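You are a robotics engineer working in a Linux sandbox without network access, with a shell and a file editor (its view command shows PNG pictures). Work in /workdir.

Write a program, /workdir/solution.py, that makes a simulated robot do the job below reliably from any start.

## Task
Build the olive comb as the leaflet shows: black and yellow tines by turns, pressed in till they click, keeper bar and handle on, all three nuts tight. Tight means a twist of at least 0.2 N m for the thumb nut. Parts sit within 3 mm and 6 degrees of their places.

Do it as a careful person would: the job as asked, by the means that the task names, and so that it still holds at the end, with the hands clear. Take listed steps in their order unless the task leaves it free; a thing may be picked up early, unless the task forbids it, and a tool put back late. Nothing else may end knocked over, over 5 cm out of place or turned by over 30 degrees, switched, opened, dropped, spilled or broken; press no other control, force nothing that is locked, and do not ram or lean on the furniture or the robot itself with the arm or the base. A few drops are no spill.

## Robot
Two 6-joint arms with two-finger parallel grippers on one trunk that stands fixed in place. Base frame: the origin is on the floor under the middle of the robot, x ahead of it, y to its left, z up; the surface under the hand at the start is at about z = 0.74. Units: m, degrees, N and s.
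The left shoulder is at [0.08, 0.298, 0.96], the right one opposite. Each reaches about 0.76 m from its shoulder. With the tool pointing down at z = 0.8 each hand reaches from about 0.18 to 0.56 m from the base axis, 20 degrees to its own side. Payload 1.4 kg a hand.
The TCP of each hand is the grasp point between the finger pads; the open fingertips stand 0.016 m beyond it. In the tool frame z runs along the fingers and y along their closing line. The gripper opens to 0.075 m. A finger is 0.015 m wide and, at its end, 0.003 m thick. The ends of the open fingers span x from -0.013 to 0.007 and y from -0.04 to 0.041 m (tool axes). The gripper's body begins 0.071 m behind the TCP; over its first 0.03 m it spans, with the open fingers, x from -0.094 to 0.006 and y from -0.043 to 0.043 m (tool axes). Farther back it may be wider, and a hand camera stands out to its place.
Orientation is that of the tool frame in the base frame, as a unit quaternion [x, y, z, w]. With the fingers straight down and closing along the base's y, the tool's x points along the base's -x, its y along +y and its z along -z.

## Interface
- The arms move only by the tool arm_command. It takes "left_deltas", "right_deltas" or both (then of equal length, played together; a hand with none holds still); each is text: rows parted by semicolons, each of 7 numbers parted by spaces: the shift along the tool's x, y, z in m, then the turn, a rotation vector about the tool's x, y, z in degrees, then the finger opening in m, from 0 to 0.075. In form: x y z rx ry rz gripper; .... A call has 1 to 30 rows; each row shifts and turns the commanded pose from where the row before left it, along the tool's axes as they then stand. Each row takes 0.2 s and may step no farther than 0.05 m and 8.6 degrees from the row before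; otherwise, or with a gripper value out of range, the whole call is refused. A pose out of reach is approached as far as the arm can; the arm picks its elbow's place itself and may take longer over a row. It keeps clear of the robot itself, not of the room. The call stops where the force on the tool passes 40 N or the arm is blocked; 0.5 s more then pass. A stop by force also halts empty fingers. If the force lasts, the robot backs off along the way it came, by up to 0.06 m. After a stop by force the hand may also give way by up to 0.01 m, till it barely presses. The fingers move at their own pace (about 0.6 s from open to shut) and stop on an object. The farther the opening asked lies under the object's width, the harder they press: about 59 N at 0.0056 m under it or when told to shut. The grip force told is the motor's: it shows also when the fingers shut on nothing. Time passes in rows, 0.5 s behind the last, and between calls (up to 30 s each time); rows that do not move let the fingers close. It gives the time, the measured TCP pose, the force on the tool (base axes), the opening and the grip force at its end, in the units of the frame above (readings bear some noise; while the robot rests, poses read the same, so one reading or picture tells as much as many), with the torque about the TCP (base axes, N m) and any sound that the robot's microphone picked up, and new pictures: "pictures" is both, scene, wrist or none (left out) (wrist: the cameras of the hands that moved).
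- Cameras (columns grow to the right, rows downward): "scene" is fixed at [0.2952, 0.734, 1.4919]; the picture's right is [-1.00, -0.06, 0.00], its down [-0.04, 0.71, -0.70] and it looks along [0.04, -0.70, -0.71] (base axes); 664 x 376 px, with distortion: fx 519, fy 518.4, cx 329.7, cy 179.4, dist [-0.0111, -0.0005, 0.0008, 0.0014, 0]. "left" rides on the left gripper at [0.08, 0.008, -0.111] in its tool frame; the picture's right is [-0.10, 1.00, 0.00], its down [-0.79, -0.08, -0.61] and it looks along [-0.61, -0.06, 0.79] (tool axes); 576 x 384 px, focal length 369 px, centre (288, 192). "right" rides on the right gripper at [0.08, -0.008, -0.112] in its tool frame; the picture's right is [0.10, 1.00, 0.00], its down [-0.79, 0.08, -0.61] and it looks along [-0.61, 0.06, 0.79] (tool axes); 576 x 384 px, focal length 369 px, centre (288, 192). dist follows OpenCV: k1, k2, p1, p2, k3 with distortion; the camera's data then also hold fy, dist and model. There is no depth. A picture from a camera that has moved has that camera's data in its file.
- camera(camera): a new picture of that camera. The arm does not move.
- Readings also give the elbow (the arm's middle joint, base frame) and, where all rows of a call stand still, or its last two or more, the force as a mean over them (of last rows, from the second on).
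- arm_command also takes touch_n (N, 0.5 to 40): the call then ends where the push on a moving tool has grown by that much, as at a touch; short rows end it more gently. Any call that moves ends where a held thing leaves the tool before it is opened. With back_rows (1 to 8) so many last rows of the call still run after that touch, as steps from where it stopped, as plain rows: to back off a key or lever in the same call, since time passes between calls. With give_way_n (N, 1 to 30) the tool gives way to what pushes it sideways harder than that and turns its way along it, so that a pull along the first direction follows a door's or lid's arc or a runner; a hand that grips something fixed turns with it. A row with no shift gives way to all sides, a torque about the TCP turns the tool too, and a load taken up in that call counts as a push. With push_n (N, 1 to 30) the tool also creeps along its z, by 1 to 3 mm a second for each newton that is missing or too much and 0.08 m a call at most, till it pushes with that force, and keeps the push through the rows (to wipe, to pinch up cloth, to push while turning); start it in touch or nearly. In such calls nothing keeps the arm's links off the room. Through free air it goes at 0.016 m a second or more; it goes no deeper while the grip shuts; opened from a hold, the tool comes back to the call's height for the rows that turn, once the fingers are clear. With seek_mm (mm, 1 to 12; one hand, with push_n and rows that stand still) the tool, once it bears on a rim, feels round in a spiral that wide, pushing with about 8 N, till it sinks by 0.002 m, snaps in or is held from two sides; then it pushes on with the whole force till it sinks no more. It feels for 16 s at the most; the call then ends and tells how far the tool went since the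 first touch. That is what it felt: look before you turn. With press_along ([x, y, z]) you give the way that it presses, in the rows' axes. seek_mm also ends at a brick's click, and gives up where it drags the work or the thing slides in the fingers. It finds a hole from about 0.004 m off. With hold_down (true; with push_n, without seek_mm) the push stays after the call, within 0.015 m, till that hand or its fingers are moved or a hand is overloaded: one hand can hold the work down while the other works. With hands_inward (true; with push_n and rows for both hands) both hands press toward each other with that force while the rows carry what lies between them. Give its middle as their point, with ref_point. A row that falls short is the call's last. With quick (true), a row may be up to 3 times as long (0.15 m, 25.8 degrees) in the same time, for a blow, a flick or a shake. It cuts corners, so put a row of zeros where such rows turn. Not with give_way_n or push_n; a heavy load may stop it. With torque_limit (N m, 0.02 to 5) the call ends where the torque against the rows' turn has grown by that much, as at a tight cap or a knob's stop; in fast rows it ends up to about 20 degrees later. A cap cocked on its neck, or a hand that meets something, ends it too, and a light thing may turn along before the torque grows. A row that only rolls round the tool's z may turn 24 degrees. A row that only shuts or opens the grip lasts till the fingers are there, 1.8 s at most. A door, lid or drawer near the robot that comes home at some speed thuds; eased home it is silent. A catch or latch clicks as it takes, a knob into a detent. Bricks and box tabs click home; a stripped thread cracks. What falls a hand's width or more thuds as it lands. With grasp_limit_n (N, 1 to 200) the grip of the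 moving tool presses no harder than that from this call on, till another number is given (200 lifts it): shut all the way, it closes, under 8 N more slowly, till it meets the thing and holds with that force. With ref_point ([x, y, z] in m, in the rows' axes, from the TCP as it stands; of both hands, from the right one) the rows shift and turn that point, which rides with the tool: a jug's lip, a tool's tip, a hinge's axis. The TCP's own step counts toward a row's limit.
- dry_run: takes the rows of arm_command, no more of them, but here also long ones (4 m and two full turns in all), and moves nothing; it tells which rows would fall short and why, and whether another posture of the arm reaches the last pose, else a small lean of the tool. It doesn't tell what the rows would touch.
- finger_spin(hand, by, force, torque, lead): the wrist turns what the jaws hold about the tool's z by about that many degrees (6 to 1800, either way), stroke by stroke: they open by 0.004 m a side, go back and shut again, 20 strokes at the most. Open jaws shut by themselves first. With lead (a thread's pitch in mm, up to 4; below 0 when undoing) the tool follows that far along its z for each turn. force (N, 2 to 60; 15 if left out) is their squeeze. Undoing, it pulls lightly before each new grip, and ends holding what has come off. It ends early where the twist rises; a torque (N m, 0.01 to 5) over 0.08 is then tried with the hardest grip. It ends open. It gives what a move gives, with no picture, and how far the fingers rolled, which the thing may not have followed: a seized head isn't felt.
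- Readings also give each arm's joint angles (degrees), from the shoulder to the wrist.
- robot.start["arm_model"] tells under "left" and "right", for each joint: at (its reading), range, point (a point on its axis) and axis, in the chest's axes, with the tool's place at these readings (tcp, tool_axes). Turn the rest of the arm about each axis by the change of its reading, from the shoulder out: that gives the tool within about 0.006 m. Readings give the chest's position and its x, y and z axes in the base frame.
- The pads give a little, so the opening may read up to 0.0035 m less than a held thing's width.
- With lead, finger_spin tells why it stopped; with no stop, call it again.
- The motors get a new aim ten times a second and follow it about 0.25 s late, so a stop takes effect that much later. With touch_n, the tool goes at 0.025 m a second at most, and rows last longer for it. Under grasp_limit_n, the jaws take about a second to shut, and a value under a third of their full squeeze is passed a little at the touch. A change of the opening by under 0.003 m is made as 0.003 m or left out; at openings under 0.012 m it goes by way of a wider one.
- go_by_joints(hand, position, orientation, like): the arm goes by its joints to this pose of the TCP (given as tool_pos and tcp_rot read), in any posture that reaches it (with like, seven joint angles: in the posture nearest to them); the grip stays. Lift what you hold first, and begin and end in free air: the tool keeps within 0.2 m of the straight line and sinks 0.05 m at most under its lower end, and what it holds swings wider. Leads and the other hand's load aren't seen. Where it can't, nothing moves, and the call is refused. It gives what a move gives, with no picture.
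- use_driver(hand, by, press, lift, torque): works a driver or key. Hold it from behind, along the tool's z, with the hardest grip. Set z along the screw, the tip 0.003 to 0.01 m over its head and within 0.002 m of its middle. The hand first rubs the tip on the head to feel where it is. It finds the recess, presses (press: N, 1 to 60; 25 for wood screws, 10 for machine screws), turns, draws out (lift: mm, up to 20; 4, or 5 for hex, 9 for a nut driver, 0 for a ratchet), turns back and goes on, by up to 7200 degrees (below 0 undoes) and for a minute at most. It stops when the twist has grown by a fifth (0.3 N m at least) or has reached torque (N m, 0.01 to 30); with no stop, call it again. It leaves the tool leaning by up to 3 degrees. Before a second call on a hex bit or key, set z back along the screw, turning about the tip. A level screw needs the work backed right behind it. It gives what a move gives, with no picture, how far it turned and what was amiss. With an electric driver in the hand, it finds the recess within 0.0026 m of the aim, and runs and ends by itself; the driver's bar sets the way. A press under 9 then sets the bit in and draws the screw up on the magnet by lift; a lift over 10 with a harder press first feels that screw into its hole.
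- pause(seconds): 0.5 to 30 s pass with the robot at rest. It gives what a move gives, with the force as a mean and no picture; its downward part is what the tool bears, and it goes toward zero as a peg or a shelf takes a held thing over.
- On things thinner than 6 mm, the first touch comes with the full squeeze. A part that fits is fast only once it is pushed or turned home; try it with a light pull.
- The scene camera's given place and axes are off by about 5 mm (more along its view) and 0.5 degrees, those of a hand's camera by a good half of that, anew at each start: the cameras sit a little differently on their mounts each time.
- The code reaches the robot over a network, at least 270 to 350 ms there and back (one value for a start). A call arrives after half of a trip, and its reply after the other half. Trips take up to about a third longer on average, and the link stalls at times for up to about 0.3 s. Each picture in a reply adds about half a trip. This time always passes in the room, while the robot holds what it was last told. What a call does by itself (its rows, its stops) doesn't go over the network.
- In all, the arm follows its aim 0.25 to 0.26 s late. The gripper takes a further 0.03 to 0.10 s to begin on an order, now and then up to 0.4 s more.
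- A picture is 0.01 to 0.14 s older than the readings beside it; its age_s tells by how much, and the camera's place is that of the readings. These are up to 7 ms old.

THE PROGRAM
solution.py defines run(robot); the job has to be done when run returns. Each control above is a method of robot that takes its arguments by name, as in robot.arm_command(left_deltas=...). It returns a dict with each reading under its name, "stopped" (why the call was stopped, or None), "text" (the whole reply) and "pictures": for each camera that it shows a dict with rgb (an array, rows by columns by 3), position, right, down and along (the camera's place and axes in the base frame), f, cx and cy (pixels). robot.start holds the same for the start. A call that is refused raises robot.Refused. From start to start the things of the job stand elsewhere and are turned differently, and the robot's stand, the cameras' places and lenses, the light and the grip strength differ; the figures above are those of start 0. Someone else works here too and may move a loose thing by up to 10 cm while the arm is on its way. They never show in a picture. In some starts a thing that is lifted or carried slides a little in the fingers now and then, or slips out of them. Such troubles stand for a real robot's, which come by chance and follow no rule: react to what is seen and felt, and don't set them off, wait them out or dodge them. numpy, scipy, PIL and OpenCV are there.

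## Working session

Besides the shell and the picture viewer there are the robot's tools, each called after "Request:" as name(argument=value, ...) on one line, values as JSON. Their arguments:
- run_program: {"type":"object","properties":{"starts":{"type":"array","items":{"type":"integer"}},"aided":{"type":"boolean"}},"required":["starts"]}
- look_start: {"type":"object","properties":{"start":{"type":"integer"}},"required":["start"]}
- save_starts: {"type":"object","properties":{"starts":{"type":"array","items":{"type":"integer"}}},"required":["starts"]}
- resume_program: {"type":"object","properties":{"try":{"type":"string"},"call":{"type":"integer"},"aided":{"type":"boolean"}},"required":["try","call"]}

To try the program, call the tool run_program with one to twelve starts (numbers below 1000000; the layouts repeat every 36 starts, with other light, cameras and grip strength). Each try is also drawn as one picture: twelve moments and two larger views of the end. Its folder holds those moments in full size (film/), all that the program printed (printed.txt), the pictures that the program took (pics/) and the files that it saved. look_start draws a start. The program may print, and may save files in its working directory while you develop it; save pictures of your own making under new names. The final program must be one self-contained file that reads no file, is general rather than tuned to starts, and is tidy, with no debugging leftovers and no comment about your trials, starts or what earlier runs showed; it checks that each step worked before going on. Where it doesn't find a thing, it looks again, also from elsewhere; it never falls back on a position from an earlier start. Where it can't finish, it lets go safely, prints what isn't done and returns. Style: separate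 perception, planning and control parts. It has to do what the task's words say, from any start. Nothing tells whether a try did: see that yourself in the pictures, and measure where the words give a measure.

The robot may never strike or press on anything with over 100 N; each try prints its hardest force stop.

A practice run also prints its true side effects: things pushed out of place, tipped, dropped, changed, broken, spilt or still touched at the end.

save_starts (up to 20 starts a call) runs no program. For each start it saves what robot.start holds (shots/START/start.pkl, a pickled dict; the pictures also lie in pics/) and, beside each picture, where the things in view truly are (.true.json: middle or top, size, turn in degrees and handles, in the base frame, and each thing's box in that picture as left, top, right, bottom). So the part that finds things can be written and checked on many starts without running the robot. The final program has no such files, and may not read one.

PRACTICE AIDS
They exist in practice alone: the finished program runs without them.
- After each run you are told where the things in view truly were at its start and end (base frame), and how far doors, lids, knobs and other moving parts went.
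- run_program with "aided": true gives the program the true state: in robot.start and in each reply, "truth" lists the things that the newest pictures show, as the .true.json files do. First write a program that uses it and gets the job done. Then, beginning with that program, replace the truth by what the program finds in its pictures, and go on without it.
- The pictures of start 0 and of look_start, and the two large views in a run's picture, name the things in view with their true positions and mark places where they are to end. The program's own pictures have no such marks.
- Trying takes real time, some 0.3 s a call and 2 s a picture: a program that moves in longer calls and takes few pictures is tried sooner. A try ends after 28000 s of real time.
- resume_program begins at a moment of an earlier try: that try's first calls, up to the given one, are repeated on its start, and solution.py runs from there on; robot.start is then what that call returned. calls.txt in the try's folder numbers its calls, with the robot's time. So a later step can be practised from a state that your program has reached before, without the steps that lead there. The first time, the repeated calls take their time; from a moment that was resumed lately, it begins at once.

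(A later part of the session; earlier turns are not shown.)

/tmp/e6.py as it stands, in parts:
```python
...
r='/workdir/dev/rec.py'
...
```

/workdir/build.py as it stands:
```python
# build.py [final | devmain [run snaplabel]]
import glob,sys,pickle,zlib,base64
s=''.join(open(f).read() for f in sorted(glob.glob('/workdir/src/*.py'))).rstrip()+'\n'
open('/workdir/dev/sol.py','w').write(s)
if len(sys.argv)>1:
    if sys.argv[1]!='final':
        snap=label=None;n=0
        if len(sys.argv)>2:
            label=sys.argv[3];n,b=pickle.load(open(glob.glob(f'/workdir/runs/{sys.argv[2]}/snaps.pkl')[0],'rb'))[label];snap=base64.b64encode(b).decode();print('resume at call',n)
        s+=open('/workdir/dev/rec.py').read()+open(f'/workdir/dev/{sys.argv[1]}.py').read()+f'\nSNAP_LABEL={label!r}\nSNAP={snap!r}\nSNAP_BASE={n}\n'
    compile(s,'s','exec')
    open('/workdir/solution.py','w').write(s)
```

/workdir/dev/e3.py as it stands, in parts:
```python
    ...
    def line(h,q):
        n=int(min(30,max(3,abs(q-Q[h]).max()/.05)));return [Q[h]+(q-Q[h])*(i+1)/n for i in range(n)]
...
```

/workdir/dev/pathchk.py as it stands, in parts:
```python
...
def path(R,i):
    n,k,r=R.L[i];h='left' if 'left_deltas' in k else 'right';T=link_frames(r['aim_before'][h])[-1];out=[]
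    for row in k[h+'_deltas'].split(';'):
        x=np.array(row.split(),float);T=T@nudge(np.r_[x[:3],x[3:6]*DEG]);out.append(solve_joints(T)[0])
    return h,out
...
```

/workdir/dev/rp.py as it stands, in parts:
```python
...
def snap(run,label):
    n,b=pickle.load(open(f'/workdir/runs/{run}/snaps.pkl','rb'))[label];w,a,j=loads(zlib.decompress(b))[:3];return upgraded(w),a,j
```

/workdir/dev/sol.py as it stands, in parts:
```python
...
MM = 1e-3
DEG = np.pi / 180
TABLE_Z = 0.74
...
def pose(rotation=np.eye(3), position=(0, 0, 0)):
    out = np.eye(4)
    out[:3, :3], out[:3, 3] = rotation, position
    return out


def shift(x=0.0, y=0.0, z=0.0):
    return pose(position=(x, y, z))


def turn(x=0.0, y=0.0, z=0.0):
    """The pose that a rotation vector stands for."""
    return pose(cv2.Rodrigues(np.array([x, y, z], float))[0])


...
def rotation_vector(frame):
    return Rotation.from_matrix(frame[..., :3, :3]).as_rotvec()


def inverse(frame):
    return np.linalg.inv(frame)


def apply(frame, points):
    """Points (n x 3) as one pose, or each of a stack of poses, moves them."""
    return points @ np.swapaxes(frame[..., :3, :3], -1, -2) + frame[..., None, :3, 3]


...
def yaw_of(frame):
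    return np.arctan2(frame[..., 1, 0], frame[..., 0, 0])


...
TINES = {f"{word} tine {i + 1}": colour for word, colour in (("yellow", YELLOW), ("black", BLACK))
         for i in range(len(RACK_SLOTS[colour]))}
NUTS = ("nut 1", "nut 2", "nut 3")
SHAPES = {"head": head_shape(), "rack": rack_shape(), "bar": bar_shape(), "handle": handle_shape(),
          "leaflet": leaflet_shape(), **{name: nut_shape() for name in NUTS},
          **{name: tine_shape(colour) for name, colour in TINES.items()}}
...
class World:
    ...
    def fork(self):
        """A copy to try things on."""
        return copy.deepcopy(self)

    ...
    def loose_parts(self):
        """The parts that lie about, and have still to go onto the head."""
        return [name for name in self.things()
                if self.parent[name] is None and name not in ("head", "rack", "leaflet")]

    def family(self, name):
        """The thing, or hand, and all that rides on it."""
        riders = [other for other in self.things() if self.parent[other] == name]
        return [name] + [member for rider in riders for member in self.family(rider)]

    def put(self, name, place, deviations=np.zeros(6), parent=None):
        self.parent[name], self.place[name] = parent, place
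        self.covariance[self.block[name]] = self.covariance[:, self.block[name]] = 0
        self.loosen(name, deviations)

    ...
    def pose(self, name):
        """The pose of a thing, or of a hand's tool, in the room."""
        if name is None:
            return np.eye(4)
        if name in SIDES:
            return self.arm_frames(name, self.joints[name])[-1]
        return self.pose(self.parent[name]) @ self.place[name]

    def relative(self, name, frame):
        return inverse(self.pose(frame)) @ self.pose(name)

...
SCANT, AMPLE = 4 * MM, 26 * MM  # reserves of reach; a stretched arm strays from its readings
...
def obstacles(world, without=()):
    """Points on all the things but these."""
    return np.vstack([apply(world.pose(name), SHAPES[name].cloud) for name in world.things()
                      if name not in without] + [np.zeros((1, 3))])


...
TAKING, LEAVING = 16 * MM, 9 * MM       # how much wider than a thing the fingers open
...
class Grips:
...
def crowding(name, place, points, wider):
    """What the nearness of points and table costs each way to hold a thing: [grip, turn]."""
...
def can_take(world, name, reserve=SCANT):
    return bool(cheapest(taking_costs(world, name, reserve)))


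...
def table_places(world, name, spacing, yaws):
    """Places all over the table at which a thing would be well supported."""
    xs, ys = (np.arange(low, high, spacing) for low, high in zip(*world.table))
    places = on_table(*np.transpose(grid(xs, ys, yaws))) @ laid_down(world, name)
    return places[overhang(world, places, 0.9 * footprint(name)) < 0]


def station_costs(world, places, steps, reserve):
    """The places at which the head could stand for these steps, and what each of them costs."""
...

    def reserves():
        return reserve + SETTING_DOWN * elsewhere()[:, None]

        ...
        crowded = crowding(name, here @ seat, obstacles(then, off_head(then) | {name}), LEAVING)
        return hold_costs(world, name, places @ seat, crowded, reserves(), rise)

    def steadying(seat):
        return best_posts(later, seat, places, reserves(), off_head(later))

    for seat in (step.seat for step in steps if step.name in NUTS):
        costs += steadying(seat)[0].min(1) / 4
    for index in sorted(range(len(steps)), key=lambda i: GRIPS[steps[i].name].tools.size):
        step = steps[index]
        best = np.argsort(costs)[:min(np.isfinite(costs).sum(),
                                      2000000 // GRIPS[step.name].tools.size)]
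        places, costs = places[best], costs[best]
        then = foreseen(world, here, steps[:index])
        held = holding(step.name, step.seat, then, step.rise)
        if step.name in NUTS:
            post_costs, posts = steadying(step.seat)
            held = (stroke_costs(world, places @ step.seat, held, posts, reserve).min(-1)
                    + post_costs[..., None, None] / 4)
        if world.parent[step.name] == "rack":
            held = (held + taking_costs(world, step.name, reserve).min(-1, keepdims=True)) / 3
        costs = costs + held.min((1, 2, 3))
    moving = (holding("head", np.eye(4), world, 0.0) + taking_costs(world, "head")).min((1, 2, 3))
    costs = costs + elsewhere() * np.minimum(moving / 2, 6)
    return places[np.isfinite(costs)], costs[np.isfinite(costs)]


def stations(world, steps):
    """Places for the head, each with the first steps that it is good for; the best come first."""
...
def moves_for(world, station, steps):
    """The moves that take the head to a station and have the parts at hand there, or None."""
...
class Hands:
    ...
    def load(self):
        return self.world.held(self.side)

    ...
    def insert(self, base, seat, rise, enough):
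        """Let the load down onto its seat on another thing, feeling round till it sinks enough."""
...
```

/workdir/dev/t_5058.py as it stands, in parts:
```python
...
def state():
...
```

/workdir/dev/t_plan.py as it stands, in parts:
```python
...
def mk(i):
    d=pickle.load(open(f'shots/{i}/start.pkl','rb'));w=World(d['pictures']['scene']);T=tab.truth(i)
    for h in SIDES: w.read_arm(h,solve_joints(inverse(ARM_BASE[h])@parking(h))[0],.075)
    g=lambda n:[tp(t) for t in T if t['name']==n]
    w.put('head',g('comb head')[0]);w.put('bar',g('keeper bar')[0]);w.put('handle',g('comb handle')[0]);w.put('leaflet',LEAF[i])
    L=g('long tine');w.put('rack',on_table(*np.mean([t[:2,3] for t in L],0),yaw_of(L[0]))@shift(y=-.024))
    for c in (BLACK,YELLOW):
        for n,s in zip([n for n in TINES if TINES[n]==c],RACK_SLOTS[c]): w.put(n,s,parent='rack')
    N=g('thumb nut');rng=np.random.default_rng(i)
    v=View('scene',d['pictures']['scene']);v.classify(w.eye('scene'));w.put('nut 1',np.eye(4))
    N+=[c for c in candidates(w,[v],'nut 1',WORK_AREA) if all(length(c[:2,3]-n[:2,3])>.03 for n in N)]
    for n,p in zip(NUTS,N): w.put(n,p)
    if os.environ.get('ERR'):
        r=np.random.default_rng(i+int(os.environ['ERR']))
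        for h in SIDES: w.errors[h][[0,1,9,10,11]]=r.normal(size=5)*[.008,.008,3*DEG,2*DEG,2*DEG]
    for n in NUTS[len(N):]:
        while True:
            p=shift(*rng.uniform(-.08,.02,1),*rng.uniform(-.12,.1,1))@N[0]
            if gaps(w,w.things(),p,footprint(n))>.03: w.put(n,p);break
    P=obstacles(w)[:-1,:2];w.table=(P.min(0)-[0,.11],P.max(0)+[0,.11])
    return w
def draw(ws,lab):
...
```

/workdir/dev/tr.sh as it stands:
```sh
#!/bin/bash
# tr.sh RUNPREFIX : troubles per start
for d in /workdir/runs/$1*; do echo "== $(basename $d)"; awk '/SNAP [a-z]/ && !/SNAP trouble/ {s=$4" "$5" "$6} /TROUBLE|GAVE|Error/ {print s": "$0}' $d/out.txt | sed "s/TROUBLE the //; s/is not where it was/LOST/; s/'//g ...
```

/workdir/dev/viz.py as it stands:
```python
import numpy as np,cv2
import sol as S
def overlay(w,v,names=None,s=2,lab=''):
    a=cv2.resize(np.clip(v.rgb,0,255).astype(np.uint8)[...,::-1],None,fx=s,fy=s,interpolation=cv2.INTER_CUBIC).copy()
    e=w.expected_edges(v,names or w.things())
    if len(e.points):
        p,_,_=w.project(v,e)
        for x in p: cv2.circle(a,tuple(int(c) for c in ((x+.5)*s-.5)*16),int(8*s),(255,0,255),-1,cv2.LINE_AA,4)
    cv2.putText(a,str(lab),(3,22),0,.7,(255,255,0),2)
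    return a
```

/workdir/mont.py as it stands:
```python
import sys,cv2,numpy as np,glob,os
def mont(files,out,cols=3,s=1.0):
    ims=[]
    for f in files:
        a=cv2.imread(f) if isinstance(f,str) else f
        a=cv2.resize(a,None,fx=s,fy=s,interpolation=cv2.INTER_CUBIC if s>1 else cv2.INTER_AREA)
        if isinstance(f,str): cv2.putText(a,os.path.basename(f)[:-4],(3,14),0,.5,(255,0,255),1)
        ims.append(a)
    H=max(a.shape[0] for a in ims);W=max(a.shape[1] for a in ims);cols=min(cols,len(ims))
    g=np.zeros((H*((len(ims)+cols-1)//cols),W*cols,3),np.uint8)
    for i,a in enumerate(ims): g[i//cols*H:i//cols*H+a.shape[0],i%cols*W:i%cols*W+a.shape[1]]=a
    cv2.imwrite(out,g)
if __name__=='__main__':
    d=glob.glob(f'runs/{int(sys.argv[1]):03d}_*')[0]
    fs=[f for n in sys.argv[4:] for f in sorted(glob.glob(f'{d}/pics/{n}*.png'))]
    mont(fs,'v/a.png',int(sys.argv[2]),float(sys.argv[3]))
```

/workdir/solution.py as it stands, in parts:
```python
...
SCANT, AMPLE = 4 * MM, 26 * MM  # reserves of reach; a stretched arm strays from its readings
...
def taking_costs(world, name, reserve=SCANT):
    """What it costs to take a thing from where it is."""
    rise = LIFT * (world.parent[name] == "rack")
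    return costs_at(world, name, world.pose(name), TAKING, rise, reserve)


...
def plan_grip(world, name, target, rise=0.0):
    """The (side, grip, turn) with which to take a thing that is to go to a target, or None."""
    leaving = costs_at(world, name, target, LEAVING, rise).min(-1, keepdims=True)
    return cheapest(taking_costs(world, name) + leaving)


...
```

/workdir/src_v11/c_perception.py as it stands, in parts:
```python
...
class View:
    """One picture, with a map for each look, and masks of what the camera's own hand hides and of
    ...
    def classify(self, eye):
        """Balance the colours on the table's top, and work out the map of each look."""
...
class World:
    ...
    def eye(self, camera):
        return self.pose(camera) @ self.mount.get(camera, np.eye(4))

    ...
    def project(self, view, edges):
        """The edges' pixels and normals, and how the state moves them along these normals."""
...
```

```bash
cd /workdir && cat > dev/t_5058b.py <<'E'
import sys; sys.path.insert(0,'/workdir/dev')
from t_5058 import *
for seed in eval(sys.argv[1]):
    w,steps=state();r=np.random.default_rng(seed)
    w.put('head',shift(*r.normal(size=2)*.008)@w.pose('head')@turn(z=r.normal()*3*DEG))
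    for s in (steps[0],steps[2]): w.put(s.name,shift(*r.normal(size=2)*.01)@w.pose(s.name))
    if seed%2:
        a,b=w.pose(steps[0].name),w.pose(steps[2].name);w.put(steps[0].name,b);w.put(steps[2].name,a)
    t=time.time();out=[]
    for st,served in stations(w,steps):
        m=moves_for(w.fork(),st,served);out.append((len(served),m is not None))
        if m is not None: break
    print(seed,w.pose('head')[:2,3].round(3),round(yaw_of(w.pose('head'))/DEG),[(n[:6],int(can_take(w,n))) for n in ['head',*w.loose_parts()]],out,'%.0fs'%(time.time()-t),flush=True)
E
export OMP_NUM_THREADS=1; (python dev/t_5058b.py "range(16)" > /tmp/t5058b.txt 2>&1 &) ; python build.py x4
```

```text
(no output)
```

Request:
run_program(starts=[5058,5094,5130], aided=true)

```text
start 5058: the program ran to its end; ended at 3092 s after 1321 calls; force stops 0; side effects: none; picture: runs/056_start5058/film.png
truly, at the start (base frame, m): comb head middle [0.68, 0.13, 0.767], turned 95.0 degrees; keeper bar middle [0.423, -0.311, 0.746], turned 92.0 degrees; comb handle middle [0.605, -0.188, 0.753], turned 3.0 degrees; long tine middle [0.567, 0.23, 0.794], turned -124.0 degrees; long tine middle [0.547, 0.2, 0.794], turned -124.0 degrees; long tine middle [0.528, 0.17, 0.794], turned -124.0 degrees; long tine middle [0.508, 0.14, 0.794], turned -124.0 degrees; long tine middle [0.488, 0.11, 0.794], turned -124.0 degrees; long tine middle [0.468, 0.08, 0.794], turned -124.0 degrees; short tine middle [0.517, 0.241, 0.783], turned -124.0 degrees; short tine middle [0.498, 0.211, 0.783], turned -124.0 degrees; short tine middle [0.478, 0.181, 0.783], turned -124.0 degrees; short tine middle [0.458, 0.151, 0.783], turned -124.0 degrees; short tine middle [0.438, 0.121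, 0.783], turned -124.0 degrees; thumb nut middle [0.532, -0.193, 0.748], turned -74.0 degrees; thumb nut middle [0.714, -0.31, 0.748], turned -15.0 degrees
truly, at the end (base frame, m): comb head middle [0.485, -0.225, 0.767], turned -52.0 degrees; keeper bar middle [0.512, -0.203, 0.774], turned -52.0 degrees; comb handle middle [0.411, -0.284, 0.753], turned -51.0 degrees; long tine middle [0.5, -0.188, 0.803], turned -172.0 degrees; long tine middle [0.451, -0.125, 0.803], turned -141.0 degrees; long tine middle [0.476, -0.156, 0.803], turned -143.0 degrees; long tine middle [0.524, -0.22, 0.803], turned -142.0 degrees; long tine middle [0.549, -0.251, 0.803], turned -142.0 degrees; long tine middle [0.573, -0.283, 0.803], turned 142.0 degrees; short tine middle [0.488, -0.172, 0.792], turned -142.0 degrees; short tine middle [0.463, -0.141, 0.792], turned -97.0 degrees; short tine middle [0.512, -0.204, 0.792], turned -127.0 degrees; short tine middle [0.537, -0.236, 0.792], turned -142.0 degrees; short tine middle [0.561, -0.267, 0.792], turned -128.0 degrees; thumb nut middle [0.6, -0.317, 0.789], turned 167.0 degrees; thumb nut middle [0.463, -0.242, 0.767], turned -145.0 degrees
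done

start 5094: the program ran to its end; ended at 2924 s after 1219 calls; force stops 0; side effects: none; picture: runs/056_start5094/film.png
truly, at the start (base frame, m): comb head middle [0.68, 0.13, 0.767], turned 95.0 degrees; keeper bar middle [0.423, -0.311, 0.746], turned 92.0 degrees; comb handle middle [0.605, -0.188, 0.753], turned 3.0 degrees; long tine middle [0.567, 0.23, 0.794], turned -124.0 degrees; long tine middle [0.547, 0.2, 0.794], turned -124.0 degrees; long tine middle [0.528, 0.17, 0.794], turned -124.0 degrees; long tine middle [0.508, 0.14, 0.794], turned -124.0 degrees; long tine middle [0.488, 0.11, 0.794], turned -124.0 degrees; long tine middle [0.468, 0.08, 0.794], turned -124.0 degrees; short tine middle [0.517, 0.241, 0.783], turned -124.0 degrees; short tine middle [0.498, 0.211, 0.783], turned -124.0 degrees; short tine middle [0.478, 0.181, 0.783], turned -124.0 degrees; short tine middle [0.458, 0.151, 0.783], turned -124.0 degrees; short tine middle [0.438, 0.121, 0.783], turned -124.0 degrees; thumb nut middle [0.532, -0.193, 0.748], turned -74.0 degrees; thumb nut middle [0.714, -0.31, 0.748], turned -15.0 degrees
truly, at the end (base frame, m): comb head middle [0.508, -0.395, 0.767], turned -34.0 degrees; keeper bar middle [0.527, -0.367, 0.774], turned -34.0 degrees; comb handle middle [0.456, -0.475, 0.753], turned -33.0 degrees; long tine middle [0.511, -0.356, 0.803], turned -155.0 degrees; long tine middle [0.445, -0.31, 0.803], turned -124.0 degrees; long tine middle [0.478, -0.333, 0.803], turned -124.0 degrees; long tine middle [0.544, -0.378, 0.803], turned -124.0 degrees; long tine middle [0.577, -0.401, 0.803], turned -125.0 degrees; long tine middle [0.61, -0.424, 0.803], turned 160.0 degrees; short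 tine middle [0.495, -0.344, 0.792], turned -125.0 degrees; short tine middle [0.462, -0.322, 0.792], turned -79.0 degrees; short tine middle [0.528, -0.367, 0.792], turned -65.0 degrees; short tine middle [0.56, -0.39, 0.792], turned -65.0 degrees; short tine middle [0.593, -0.412, 0.792], turned -110.0 degrees; thumb nut middle [0.645, -0.448, 0.789], turned 147.0 degrees; thumb nut middle [0.492, -0.418, 0.767], turned -106.0 degrees
done

start 5130: the program ran to its end; ended at 3149 s after 1320 calls; force stops 0; side effects: none; picture: runs/056_start5130/film.png
truly, at the start (base frame, m): comb head middle [0.68, 0.13, 0.767], turned 95.0 degrees; keeper bar middle [0.423, -0.311, 0.746], turned 92.0 degrees; comb handle middle [0.605, -0.188, 0.753], turned 3.0 degrees; long tine middle [0.567, 0.23, 0.794], turned -124.0 degrees; long tine middle [0.547, 0.2, 0.794], turned -124.0 degrees; long tine middle [0.528, 0.17, 0.794], turned -124.0 degrees; long tine middle [0.508, 0.14, 0.794], turned -124.0 degrees; long tine middle [0.488, 0.11, 0.794], turned -124.0 degrees; long tine middle [0.468, 0.08, 0.794], turned -124.0 degrees; short tine middle [0.517, 0.241, 0.783], turned -124.0 degrees; short tine middle [0.498, 0.211, 0.783], turned -124.0 degrees; short tine middle [0.478, 0.181, 0.783], turned -124.0 degrees; short tine middle [0.458, 0.151, 0.783], turned -124.0 degrees; short tine middle [0.438, 0.121, 0.783], turned -124.0 degrees; thumb nut middle [0.532, -0.193, 0.748], turned -74.0 degrees; thumb nut middle [0.714, -0.31, 0.748], turned -15.0 degrees
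truly, at the end (base frame, m): comb head middle [0.5, -0.389, 0.767], turned -62.0 degrees; keeper bar middle [0.531, -0.373, 0.774], turned 118.0 degrees; comb handle middle [0.416, -0.435, 0.753], turned -61.0 degrees; long tine middle [0.521, -0.356, 0.803], turned 178.0 degrees; long tine middle [0.483, -0.285, 0.803], turned -151.0 degrees; long tine middle [0.502, -0.32, 0.803], turned -152.0 degrees; long tine middle [0.539, -0.391, 0.803], turned -152.0 degrees; long tine middle [0.558, -0.426, 0.803], turned -153.0 degrees; long tine middle [0.577, -0.462, 0.803], turned 132.0 degrees; short tine middle [0.511, -0.338, 0.792], turned -153.0 degrees; short tine middle [0.493, -0.303, 0.792], turned -107.0 degrees; short tine middle [0.53, -0.373, 0.792], turned -92.0 degrees; short tine middle [0.549, -0.409, 0.792], turned -152.0 degrees; short tine middle [0.567, -0.444, 0.792], turned -137.0 degrees; thumb nut middle [0.597, -0.5, 0.789], turned 128.0 degrees; thumb nut middle [0.475, -0.402, 0.767], turned -69.0 degrees
done
```

```bash
cd /workdir; cat /tmp/t5058b.txt; sh dev/tr.sh 056; for s in 5058 5094 5130; do echo == $s; grep -E "PLAN|> move|> slide|real time" runs/056_start$s/out.txt | cut -c1-200; done
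```

```text
0 [ 0.67 -0.43] -98 [('head', 1), ('handle', 1), ('nut 1', 1), ('nut 3', 1)] [(3, True)] 9s
1 [ 0.67 -0.42] -99 [('head', 1), ('handle', 1), ('nut 1', 1), ('nut 3', 1)] [(3, True)] 9s
2 [ 0.67 -0.43] -101 [('head', 1), ('handle', 1), ('nut 1', 1), ('nut 3', 1)] [(3, True)] 10s
3 [ 0.69 -0.45] -99 [('head', 1), ('handle', 1), ('nut 1', 1), ('nut 3', 1)] [(3, True)] 12s
4 [ 0.67 -0.43] -95 [('head', 1), ('handle', 1), ('nut 1', 1), ('nut 3', 1)] [(3, True)] 10s
5 [ 0.66 -0.44] -101 [('head', 1), ('handle', 1), ('nut 1', 1), ('nut 3', 1)] [(3, True)] 9s
6 [ 0.68 -0.42] -108 [('head', 1), ('handle', 1), ('nut 1', 1), ('nut 3', 1)] [(3, True)] 11s
7 [ 0.67 -0.43] -101 [('head', 1), ('handle', 1), ('nut 1', 1), ('nut 3', 1)] [(3, True)] 9s
8 [ 0.66 -0.44] -104 [('head', 1), ('handle', 1), ('nut 1', 1), ('nut 3', 1)] [(3, True)] 10s
9 [ 0.66 -0.43] -105 [('head', 1), ('handle', 1), ('nut 1', 1), ('nut 3', 1)] [(3, True)] 8s
10 [ 0.66 -0.44] -102 [('head', 1), ('handle', 1), ('nut 1', 1), ('nut 3', 1)] [(3, True)] 9s
11 [ 0.67 -0.42] -96 [('head', 1), ('handle', 1), ('nut 1', 1), ('nut 3', 1)] [(3, True)] 8s
12 [ 0.67 -0.42] -98 [('head', 1), ('handle', 1), ('nut 1', 1), ('nut 3', 1)] [(3, True)] 9s
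13 [ 0.69 -0.46] -97 [('head', 1), ('handle', 1), ('nut 1', 1), ('nut 3', 1)] [(3, True)] 11s
14 [ 0.68 -0.44] -105 [('head', 1), ('handle', 1), ('nut 1', 1), ('nut 3', 1)] [(3, True)] 13s
15 [ 0.66 -0.44] -99 [('head', 1), ('handle', 1), ('nut 1', 1), ('nut 3', 1)] [(3, True)] 12s
== 056_start5058
nut 1 : [613 1438] nut 1 cannot be brought to its place [arrange, plan_arrangement, plan_arrangement]
nut 1 : [622 1493] nut 1 cannot be brought to its place [arrange, plan_arrangement, plan_arrangement]
nut 1 : [631 1552] nut 1 cannot be brought to its place [arrange, plan_arrangement, plan_arrangement]
nut 1 : [640 1608] nut 1 cannot be brought to its place [arrange, plan_arrangement, plan_arrangement]
== 056_start5094
== 056_start5130
nut 3 : [391 998] nut 3 LOST [fit, take, reach_for, glance]
== 5058
[37 90] > move nut 2 (0.473 -0.059 0)
[53 120] > slide handle right (0.033 0.024 98) 0 (-0.053 -0.038 0)
[65 152] > slide handle right (0.028 0.014 176) 0.0400 (-0.033 -0.023 0)
[82 186]   PLAN (14 ((bar (0.548 -0.534 0)) (nut 2 (0.423 -0.359 0)) (head (0.573 0.016 40)) (head (0.478 -0.144 -80)))) cpu 25.52
[82 186] > move bar (0.548 -0.534 0)
[101 253] > move nut 2 (0.423 -0.359 0)
[114 284] > move head (0.573 0.016 40)
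[130 329] > move head (0.478 -0.144 -80)
[649 1666]   PLAN (1 ((handle (0.473 -0.534 -120)) (head (0.478 -0.144 -69)))) cpu 28.22
[649 1666] > move handle (0.473 -0.534 -120)
[666 1736] > move head (0.478 -0.144 -69)
[973 2367]   PLAN (2 ((nut 3 (0.473 -0.409 0)) (head (0.518 -0.204 -50)))) cpu 7.46
[973 2367] > move nut 3 (0.473 -0.409 0)
[989 2412] > move head (0.518 -0.204 -50)
[1321 3092] real time 5162.49 cpu 426.40 pictures 207
== 5094
[37 91] > move nut 3 (0.470 -0.057 0)
[50 118] > slide handle right (0.033 0.025 98) 0 (-0.053 -0.038 0)
[64 153] > slide handle right (0.028 0.015 177) 0.0400 (-0.032 -0.023 0)
[77 184]   PLAN (14 ((bar (0.545 -0.532 0)) (nut 3 (0.420 -0.357 0)) (head (0.570 0.018 40)) (head (0.475 -0.142 -80)))) cpu 27.37
[77 184] > move bar (0.545 -0.532 0)
[91 246] > move nut 3 (0.420 -0.357 0)
[108 283] > move head (0.570 0.018 40)
[124 328] > move head (0.475 -0.142 -80)
[557 1392] > slide handle right (0.047 0.025 86) 0 (-0.032 -0.024 0)
[569 1421]   PLAN (1 ((head (0.545 0.343 -160)) (head (0.495 -0.042 59)))) cpu 11.61
[569 1421] > move head (0.545 0.343 -160)
[585 1480] > move head (0.495 -0.042 59)
[876 2120] > slide handle right (0.028 0.014 175) 0.0400 (-0.032 -0.023 0)
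[889 2147]   PLAN (2 ((nut 1 (0.570 -0.532 0)) (head (0.535 -0.362 -30)))) cpu 5.71
[889 2147] > move nut 1 (0.570 -0.532 0)
[903 2188] > move head (0.535 -0.362 -30)
[1219 2924] real time 5000.98 cpu 256.83 pictures 195
== 5130
[39 97] > move nut 3 (0.470 -0.054 0)
[54 128] > slide handle right (0.032 0.025 98) 0 (-0.053 -0.038 0)
[67 164] > slide handle right (0.028 0.014 177) 0.0400 (-0.032 -0.023 0)
[83 199]   PLAN (14 ((bar (0.445 -0.429 -80)) (nut 3 (0.495 -0.354 0)) (head (0.570 0.021 40)) (head (0.475 -0.139 -80)))) cpu 25.37
[83 199] > move bar (0.445 -0.429 -80)
[98 261] > move nut 3 (0.495 -0.354 0)
[111 295] > move head (0.570 0.021 40)
[128 342] > move head (0.475 -0.139 -80)
[393 1004] > move head (0.620 -0.054 -80)
[407 1041]   PLAN (2 ((handle (0.495 -0.554 80)) (head (0.475 -0.139 -69)))) cpu 26.86
[407 1041] > move handle (0.495 -0.554 80)
[423 1108] > move head (0.475 -0.139 -69)
[659 1670]   PLAN (1 ()) cpu 24.02
[958 2322]   PLAN (2 ((handle (0.420 -0.479 0)) (nut 1 (0.620 -0.304 0)) (head (0.535 -0.379 -59)))) cpu 6.65
[958 2322] > move handle (0.420 -0.479 0)
[973 2367] > move nut 1 (0.620 -0.304 0)
[987 2402] > move head (0.535 -0.379 -59)
[1320 3149] real time 5251.79 cpu 312.38 pictures 205
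```

```bash
cd /workdir && cp final_v11.py solution.py && cat > dev/t_5058c.py <<'E'
import sys; sys.path.insert(0,'/workdir/dev')
from t_plan import *
import rp
s=rp.snap('056_start5058',sys.argv[1]);w=s[0];print([type(x) for x in s]);
steps=[x for x in s if isinstance(x,dict) and 'steps' in x][0]['steps']
print(w.table,[(n,w.pose(n)[:2,3],round(yaw_of(w.pose(n))/DEG),can_take(w,n),can_take(w,n,AMPLE)) for n in ['head',*w.loose_parts()]],[x.name for x in steps])
print(np.argwhere(np.isfinite(taking_costs(w,'head'))).tolist())
t=time.time()
for st,served in stations(w,steps):
    m=moves_for(w.fork(),st,served);print(len(served),st[:2,3],round(yaw_of(st)/DEG),m and [(n,p[:2,3]) for n,p in m],plan_grip(w,'head',st),'%.0f'%(time.time()-t))
print('%.0f'%(time.time()-t))
cv2.imwrite('v/a.png',cv2.resize(draw([w,w],'x'),None,fx=2,fy=2))
E
export OMP_NUM_THREADS=1; python dev/t_5058c.py trouble613; sed -n 1,60p dev/rp.py
```

```text
[<class 'sol.World'>, <class 'dict'>, <class 'dict'>]
(array([ 0.4 , -0.58]), array([1. , 0.4])) [('head', array([ 0.49, -0.15]), -79, True, True), ('handle', array([ 0.56, -0.22]), 11, True, False), ('nut 1', array([ 0.5 , -0.43]), 0, True, True), ('nut 3', array([ 0.72, -0.31]), 0, True, True)] ['nut 1', 'handle', 'nut 3']
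[[0, 5, 0], [0, 6, 0], [0, 14, 0], [1, 3, 0], [1, 4, 0], [1, 5, 0], [1, 6, 0], [1, 14, 0]]
20
import pickle,glob,zlib,sys,os,numpy as np,cv2,json
sys.path.insert(0,'/workdir');sys.path.insert(0,'/workdir/dev')
from mont import mont
from sol import *
import sol as S
from viz import overlay
np.set_printoptions(precision=2,suppress=True,linewidth=200)
class U(pickle.Unpickler):
    def find_class(s,m,n): return getattr(S,n) if m in('solution','__main__','solx') else super().find_class(m,n)
def loads(b):
    import io;return U(io.BytesIO(b)).load()
def upgraded(d):
    w=World.__new__(World);w.__dict__.update(d)
    w.__dict__.setdefault('calibrated',w.table is not None)
    if len(w.errors['left'])==27:
        n=World(dict(right=[1,0,0],down=[0,1,0],along=[0,0,1],position=[0,0,0]))
        idx=np.concatenate([np.delete(b,np.arange(12,18)) if k in SIDES else b for k,b in n.block.items()])
        n.covariance[np.ix_(idx,idx)]=w.covariance;w.covariance=n.covariance;w.block=n.block
        w.errors={s:np.insert(e,12,np.zeros(6)) for s,e in w.errors.items()}
    return w
class Run:
    def __init__(s,run):
        s.d=sorted(glob.glob(f'/workdir/runs/{run}*'))[0] if not os.path.isdir(f'/workdir/runs/{run}') else f'/workdir/runs/{run}';s.L=pickle.load(open(s.d+'/log.pkl','rb'))
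        s.P=[i for i,(n,k,r) in enumerate(s.L) if r.get('pictures')]
    def pic(s,i,c=None):
        r=s.L[i][2];c=c or list(r['pictures'])[0];p=dict(r['pictures'][c])
        if p['rgb'] is None: p['rgb']=cv2.imread(sorted(glob.glob(f'{s.d}/pics/*_{c}.png'),key=lambda f:int(os.path.basename(f).split('_')[0]))[-sum(1 for k in s.P if k>=i and c in s.L[k][2]['pictures'])])[...,::-1]
        return c,p
    def bgr(s,i,c=None):
        a=np.ascontiguousarray(s.pic(i,c)[1]['rgb'][...,::-1]).copy();cv2.putText(a,str(i),(3,22),0,.7,(255,255,0),2);return a
    def world(s,i):
        w=upgraded(loads(zlib.decompress(s.L[i][2]['world'])));s.read(w,i);return w
    def read(s,w,i):
        a=Arms.__new__(Arms);a.world=w
        while 'left_tool_pos' not in s.L[i][2]: i-=1
        a.take_readings(s.L[i][2])
    def view(s,i,w=None,c=None):
        w=w or s.world(i);c,p=s.pic(i,c);v=View(c,p)
        if c in SIDES: v.hide_fingers(w.mount[c],w.gap[c])
        v.classify(w.eye(c));return w,v
def show(ims,cols=2,s=1): mont(ims,'/workdir/v/a.png',cols,s)
if __name__=='__main__':
    R=Run(sys.argv[1]);print(R.P);show([R.bgr(int(i)) for i in sys.argv[4:]],int(sys.argv[2]),float(sys.argv[3]))
def snap(run,label):
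    n,b=pickle.load(open(f'/workdir/runs/{run}/snaps.pkl','rb'))[label];w,a,j=loads(zlib.decompress(b))[:3];return upgraded(w),a,j
```

View /workdir/v/a.png

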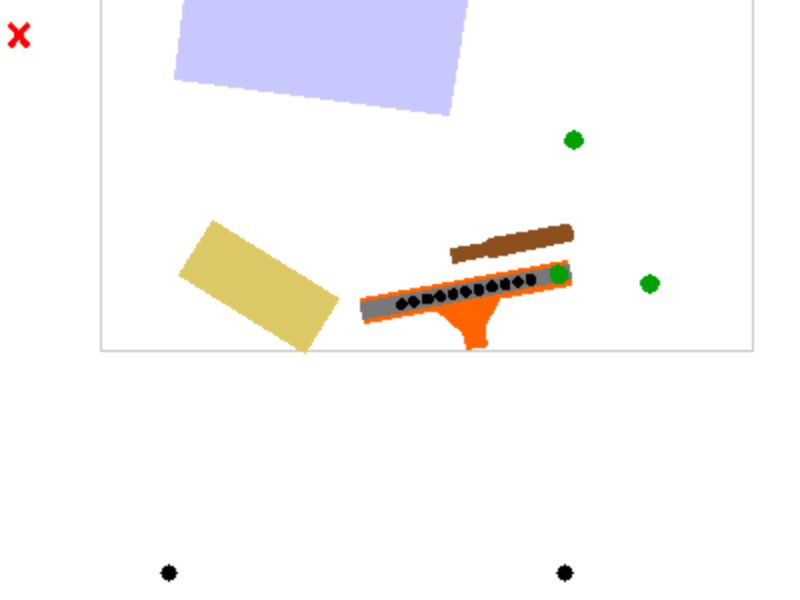

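```bash
cd /workdir && cat > dev/t_5058d.py <<'E'
import sys; sys.path.insert(0,'/workdir/dev')
from t_plan import *
import rp,inspect
src=inspect.getsource(S.station_costs).replace("    def reserves():","    print('after table',np.isfinite(costs).sum())\n    def reserves():").replace("    for index in sorted","    print('after steady',np.isfinite(costs).sum())\n    for index in sorted").replace("        if step.name in NUTS:\n","        print(step.name,'held',np.isfinite(held).any((1,2,3)).sum())\n        if step.name in NUTS:\n").replace("    moving = (","        print(step.name,np.isfinite(costs).sum())\n    moving = (")
exec(src,S.__dict__)
for lab in sys.argv[2:]:
    w,a,j=rp.snap(sys.argv[1],lab);steps=j['steps']
    print('==',lab,[(n,(w.relative(n,'head')[:3,3]/MM).round(1),(rotation_vector(w.relative(n,'head'))/DEG).round(1)) for n in w.family('head') if n not in TINES], w.pose('head')[2,3], rotation_vector(w.pose('head'))/DEG)
    places = np.concatenate([w.pose("head")[None],table_places(w, "head", 20 * MM, np.arange(0, 360, 10) * DEG)])
    print(len(S.station_costs(w,places,steps[:1],SCANT)[0]))
    here=w.pose('head');st=steps[0]
    print(np.isfinite(crowding(st.name,here@st.seat,obstacles(w,set(SHAPES)-set(w.family('head'))),LEAVING)).astype(int))
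E
export OMP_NUM_THREADS=1; python dev/t_5058d.py 056_start5058 trouble613; python dev/t_5058d.py 056_start5094 "nut 3" "nut 2" 2>&1 | tail -32
```

```text
== trouble613 [('head', array([0., 0., 0.]), array([ 0.,  0., -0.])), ('bar', array([-0.5,  0.5, 28.2]), array([ 0.1,  0. , -0. ])), ('nut 2', array([143. ,   0. ,  40.3]), array([ 0., -0.,  0.]))] 0.7399904287843828 [  0.    -0.01 -79.36]
after table 11524
after steady 4728
nut 1 held 386
nut 1 0
0
[[1 0 0 0 0 0 1 1 1 1 1 1 1 1 1 1 1 1 0 0 0 0 0 0]
 [1 0 0 0 0 0 0 1 1 1 1 1 1 1 1 1 1 1 0 0 0 0 0 0]
 [1 0 0 0 0 0 0 0 1 1 1 1 1 1 1 1 1 0 0 0 0 0 0 0]
 [1 1 1 0 0 0 0 0 0 0 1 1 1 1 1 0 0 0 0 0 0 0 1 1]
 [0 1 1 1 0 1 1 0 0 0 0 0 1 0 0 0 0 0 0 0 0 1 1 1]
 [1 0 0 1 0 1 1 0 0 0 0 0 0 0 0 0 0 0 1 1 1 0 0 0]
 [1 0 0 0 1 1 1 1 0 0 0 0 0 0 0 0 0 1 1 0 0 1 1 0]
 [1 1 1 1 1 1 1 1 0 0 0 0 0 0 0 0 0 1 1 1 1 1 1 1]]
== nut 3 [('head', array([ 0.,  0., -0.]), array([-0.,  0., -0.])), ('bar', array([-0.6, -0.3, 28. ]), array([ 0., -0., -0.]))] 0.7399930207988208 [ -0.    -0.01 -79.77]
after table 12082
after steady 4959
nut 3 held 335
nut 3 135
135
[[1 1 1 1 1 1 1 0 0 0 0 0 1 0 0 0 0 0 1 1 1 1 1 1]
 [1 1 1 1 1 1 0 0 0 0 0 0 1 0 0 0 0 0 0 1 1 1 1 1]
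 [1 1 1 1 1 0 0 0 0 0 0 0 1 0 0 0 0 0 0 0 1 1 1 1]
 [1 1 1 0 0 0 0 0 0 0 1 1 1 1 1 0 0 0 0 0 0 0 1 1]
 [1 0 0 0 0 0 1 1 0 0 1 1 1 1 1 0 0 1 1 0 0 0 0 0]
 [0 0 0 0 0 0 1 1 1 1 1 1 1 1 1 1 0 1 1 0 0 0 0 0]
 [0 0 0 0 0 1 1 1 1 0 0 1 1 0 0 0 1 1 1 1 0 0 0 0]
 [0 0 0 0 0 1 1 1 1 1 1 1 1 1 1 1 1 1 1 1 0 0 0 0]]
== nut 2 [('head', array([0., 0., 0.]), array([-0.,  0.,  0.])), ('bar', array([-0.7, -0.5, 28.2]), array([-0.1, -0.1, -0. ])), ('nut 3', array([143. ,   0.1,  40.1]), array([ 0., -0., -0.]))] 0.7400010019377359 [  0.    -0.01 -85.86]
after table 12076
after steady 4895
nut 2 held 368
nut 2 8
8
[[1 0 0 0 0 0 1 1 1 1 1 1 1 1 1 1 1 1 1 0 0 0 0 0]
 [1 0 0 0 0 0 0 1 1 1 1 1 1 1 1 1 1 1 0 0 0 0 0 0]
 [1 0 0 0 0 0 0 0 1 1 1 1 1 1 1 1 1 0 0 0 0 0 0 0]
 [1 1 1 0 0 0 0 0 0 0 1 1 1 1 1 0 0 0 0 0 0 0 1 1]
 [0 1 1 1 0 1 1 0 0 0 0 0 1 0 0 0 0 0 1 1 0 1 1 1]
 [1 1 0 0 1 1 1 0 0 0 0 0 0 0 0 0 0 0 1 1 1 1 0 0]
 [1 1 1 1 1 1 1 1 0 0 0 0 0 0 0 0 0 1 1 1 1 0 1 0]
 [1 1 1 1 1 1 1 1 0 0 0 0 0 0 0 0 0 1 1 1 1 1 1 1]]
```

```bash
cd /workdir && cat dev/t_table.py; sed -n 55,105p src/c_perception.py; cat > dev/t_marg.py <<'E'
import sys; sys.path.insert(0,'/workdir/dev')
from t_plan import *
ims=[]
for i in range(36):
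    w=mk(i);d=pickle.load(open(f'shots/{i}/start.pkl','rb'))
    v=View('scene',d['pictures']['scene']);v.classify(w.eye('scene'))
    xs=np.arange(.6,.0,-.004);ys=np.arange(.7,-.8,-.004)
    P=np.array([[x,y,TABLE_Z] for x in xs for y in ys])
    uv=v.project(apply(inverse(w.eye('scene')),P)) if hasattr(v,'project') else None
    m=uv.reshape(len(xs),len(ys),2).astype(np.float32)
    a=cv2.remap(np.ascontiguousarray(d['pictures']['scene']['rgb'][...,::-1]),m[...,0],m[...,1],cv2.INTER_LINEAR)
    r=int((.6-w.table[0][0])/.004);cv2.line(a,(0,r),(400,r),(0,0,255),1);cv2.putText(a,'%d %.3f'%(i,w.table[0][0]),(3,16),0,.55,(0,255,255),2)
    ims.append((w.table[0][0],a))
ims.sort(key=lambda t:-t[0]);print([round(t[0],3) for t in ims])
mont([a for _,a in ims[:16]],'v/a.png',4,1)
E
grep -n "def " src/c_perception.py | head -14
```

```text
from rp import *
xs,ys=np.arange(0.12,0.8,0.005),np.arange(-0.9,0.9,0.005)
spots=np.array(grid(xs,ys,[TABLE_Z])).reshape(len(xs),len(ys),3)
ims=[]
for s in range(36,48):
    R=Run(f'015_start{s}');W,_,_=snap(f'015_start{s}','surveyed');n=pickle.load(open(R.d+'/snaps.pkl','rb'))['surveyed'][0]
    yes=np.zeros(spots.shape[:2]);tot=yes.copy()
    for i in [i for i in R.P[3:] if i<=n]:
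        w=R.world(i);w.errors=W.errors;w,v=R.view(i,w)
        px=v.pixels(apply(inverse(v.eye),spots));c=sample(v.colour,px);ok=v.shows(px)
        if v.camera=='scene': a=(sample(v.rgb,px)*ok[...,None])[::-1,::-1,::-1].astype(np.uint8).copy()
        m=(c.min(2)>0.86*c.max(2))&(c.min(2)>0.6)
        yes+=m&ok;tot+=ok
    b=cv2.cvtColor((255*yes/np.maximum(tot,1))[::-1,::-1].astype(np.uint8),cv2.COLOR_GRAY2BGR);b[tot[::-1,::-1]==0]=(120,0,0)
    for im in (a,b): cv2.rectangle(im,*[(int((0.9-y)/.005),int((0.8-x)/.005)) for x,y in W.table],(255,0,255),1)
    ims+=[a,b]
show(ims,4,1)
        self.covered |= self.hidden

    def cover(self, shape, in_camera):
        for solid in shape.solids:
            corners = apply(in_camera, solid.corners)
            rim = cv2.convexHull(self.pixels(corners).astype(np.float32), returnPoints=False)
            self.paint(self.covered, corners[rim.ravel()])

    def classify(self, eye):
        """Balance the colours on the table's top, and work out the map of each look."""
        self.eye = eye
        spots = np.array(grid(np.arange(0.3, 0.75, 0.01), np.arange(-0.55, 0.45, 0.01), [TABLE_Z]))
        pixels = self.pixels(apply(inverse(eye), spots))
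        pixels = pixels[self.shows(pixels)].astype(int)
        seen = self.rgb[pixels[:, 1], pixels[:, 0]]
        if len(seen) < 100:
            seen = self.rgb[::6, ::6].reshape(-1, 3)
        pale = (seen.max(1) > 85) & (seen.max(1) < 248) & (seen.min(1) > 0.5 * seen.max(1))
        self.colour = self.rgb / np.maximum(np.median(seen[pale] if pale.any() else seen, 0), 1)
        red, green, blue = cv2.split(self.colour)
        total, top = red + green + blue + 0.15, self.colour.max(2)
        redness, yellowness = (red - green) / total, (green - blue) / total
        greenness = (green - np.maximum(red, 0.7 * red + 0.3 * blue)) / np.minimum(total, 1.8)
        glare = ramp(self.rgb[..., 1], 170, 225)      # washes colours out
        self.maps = {
            ORANGE: ramp((red - green) / np.minimum(total, 1.5), 0.1, 0.24),
            GREEN: ramp(greenness, 0.03 - 0.01 * glare, 0.14 - 0.08 * glare),
            YELLOW: ramp(yellowness, 0.14, 0.3) * ramp(redness, 0.2, 0.12),
            BLACK: ramp(top, 0.75, 0.3),
            METAL: ramp(-yellowness, 0.01, 0.04) * ramp(top, 0.6, 0.85),
            WOOD: ramp(redness + yellowness, 0.02, 0.12) * ramp(redness, 0.22, 0.14),
            REDDISH: ramp(redness, 0.03, 0.11),
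            BRIGHT: ramp(blue, 0, 2),
            DARK: ramp(top, 1.5, 0),
            CREASE: total / 3,
        }

    def shows_table(self, spots):
        """For those of these spots that are in view, whether they have the table's colour."""
        pixels = self.pixels(apply(inverse(self.eye), spots))
        colours = sample(self.colour, pixels[None])[0][self.shows(pixels)]
        return colours.min(1) > np.maximum(0.6, 0.86 * colours.max(1))

    def find_edges(self, pixels, normals, looks, reach):
        """How far along its normal each expected edge shows, and whether it does at all."""
        steps = np.arange(-reach.max() - 2, reach.max() + 2.01, 0.5)
        lines = pixels[:, None] + normals[:, None] * steps[:, None]
        profile = np.zeros(lines.shape[:2])
        for look in np.unique(looks):
            profile[looks == look] = sample(self.maps[look], lines[looks == look])
        fall = -7 * gaussian_filter1d(profile, 2, axis=1, order=1, mode="nearest")
5:def ramp(values, low, high):
9:def sample(image, pixels):
20:    def __init__(self, camera, picture):
32:    def pixels(self, points):
36:    def lookup(self, image, pixels, outside=0):
43:    def shows(self, pixels):
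46:    def paint(self, mask, polygon):
49:    def hide_fingers(self, mount, gap):
57:    def cover(self, shape, in_camera):
63:    def classify(self, eye):
92:    def shows_table(self, spots):
98:    def find_edges(self, pixels, normals, looks, reach):
119:    def colour_score(self, probes, poses):
131:def fit_mount(side, shots):
```

```bash
cd /workdir && export OMP_NUM_THREADS=1 && sed -i "s/uv=v.project(apply(inverse(w.eye('scene')),P)) if hasattr(v,'project') else None/uv=v.pixels(apply(inverse(w.eye('scene')),P))/" dev/t_marg.py && python dev/t_marg.py
```

```text
[np.float64(0.397), np.float64(0.395), np.float64(0.395), np.float64(0.392), np.float64(0.391), np.float64(0.384), np.float64(0.381), np.float64(0.375), np.float64(0.375), np.float64(0.352), np.float64(0.35), np.float64(0.344), np.float64(0.339), np.float64(0.327), np.float64(0.326), np.float64(0.324), np.float64(0.323), np.float64(0.32), np.float64(0.311), np.float64(0.305), np.float64(0.3), np.float64(0.295), np.float64(0.294), np.float64(0.292), np.float64(0.286), np.float64(0.28), np.float64(0.27), np.float64(0.268), np.float64(0.261), np.float64(0.25), np.float64(0.243), np.float64(0.243), np.float64(0.242), np.float64(0.242), np.float64(0.194), np.float64(0.191)]
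```

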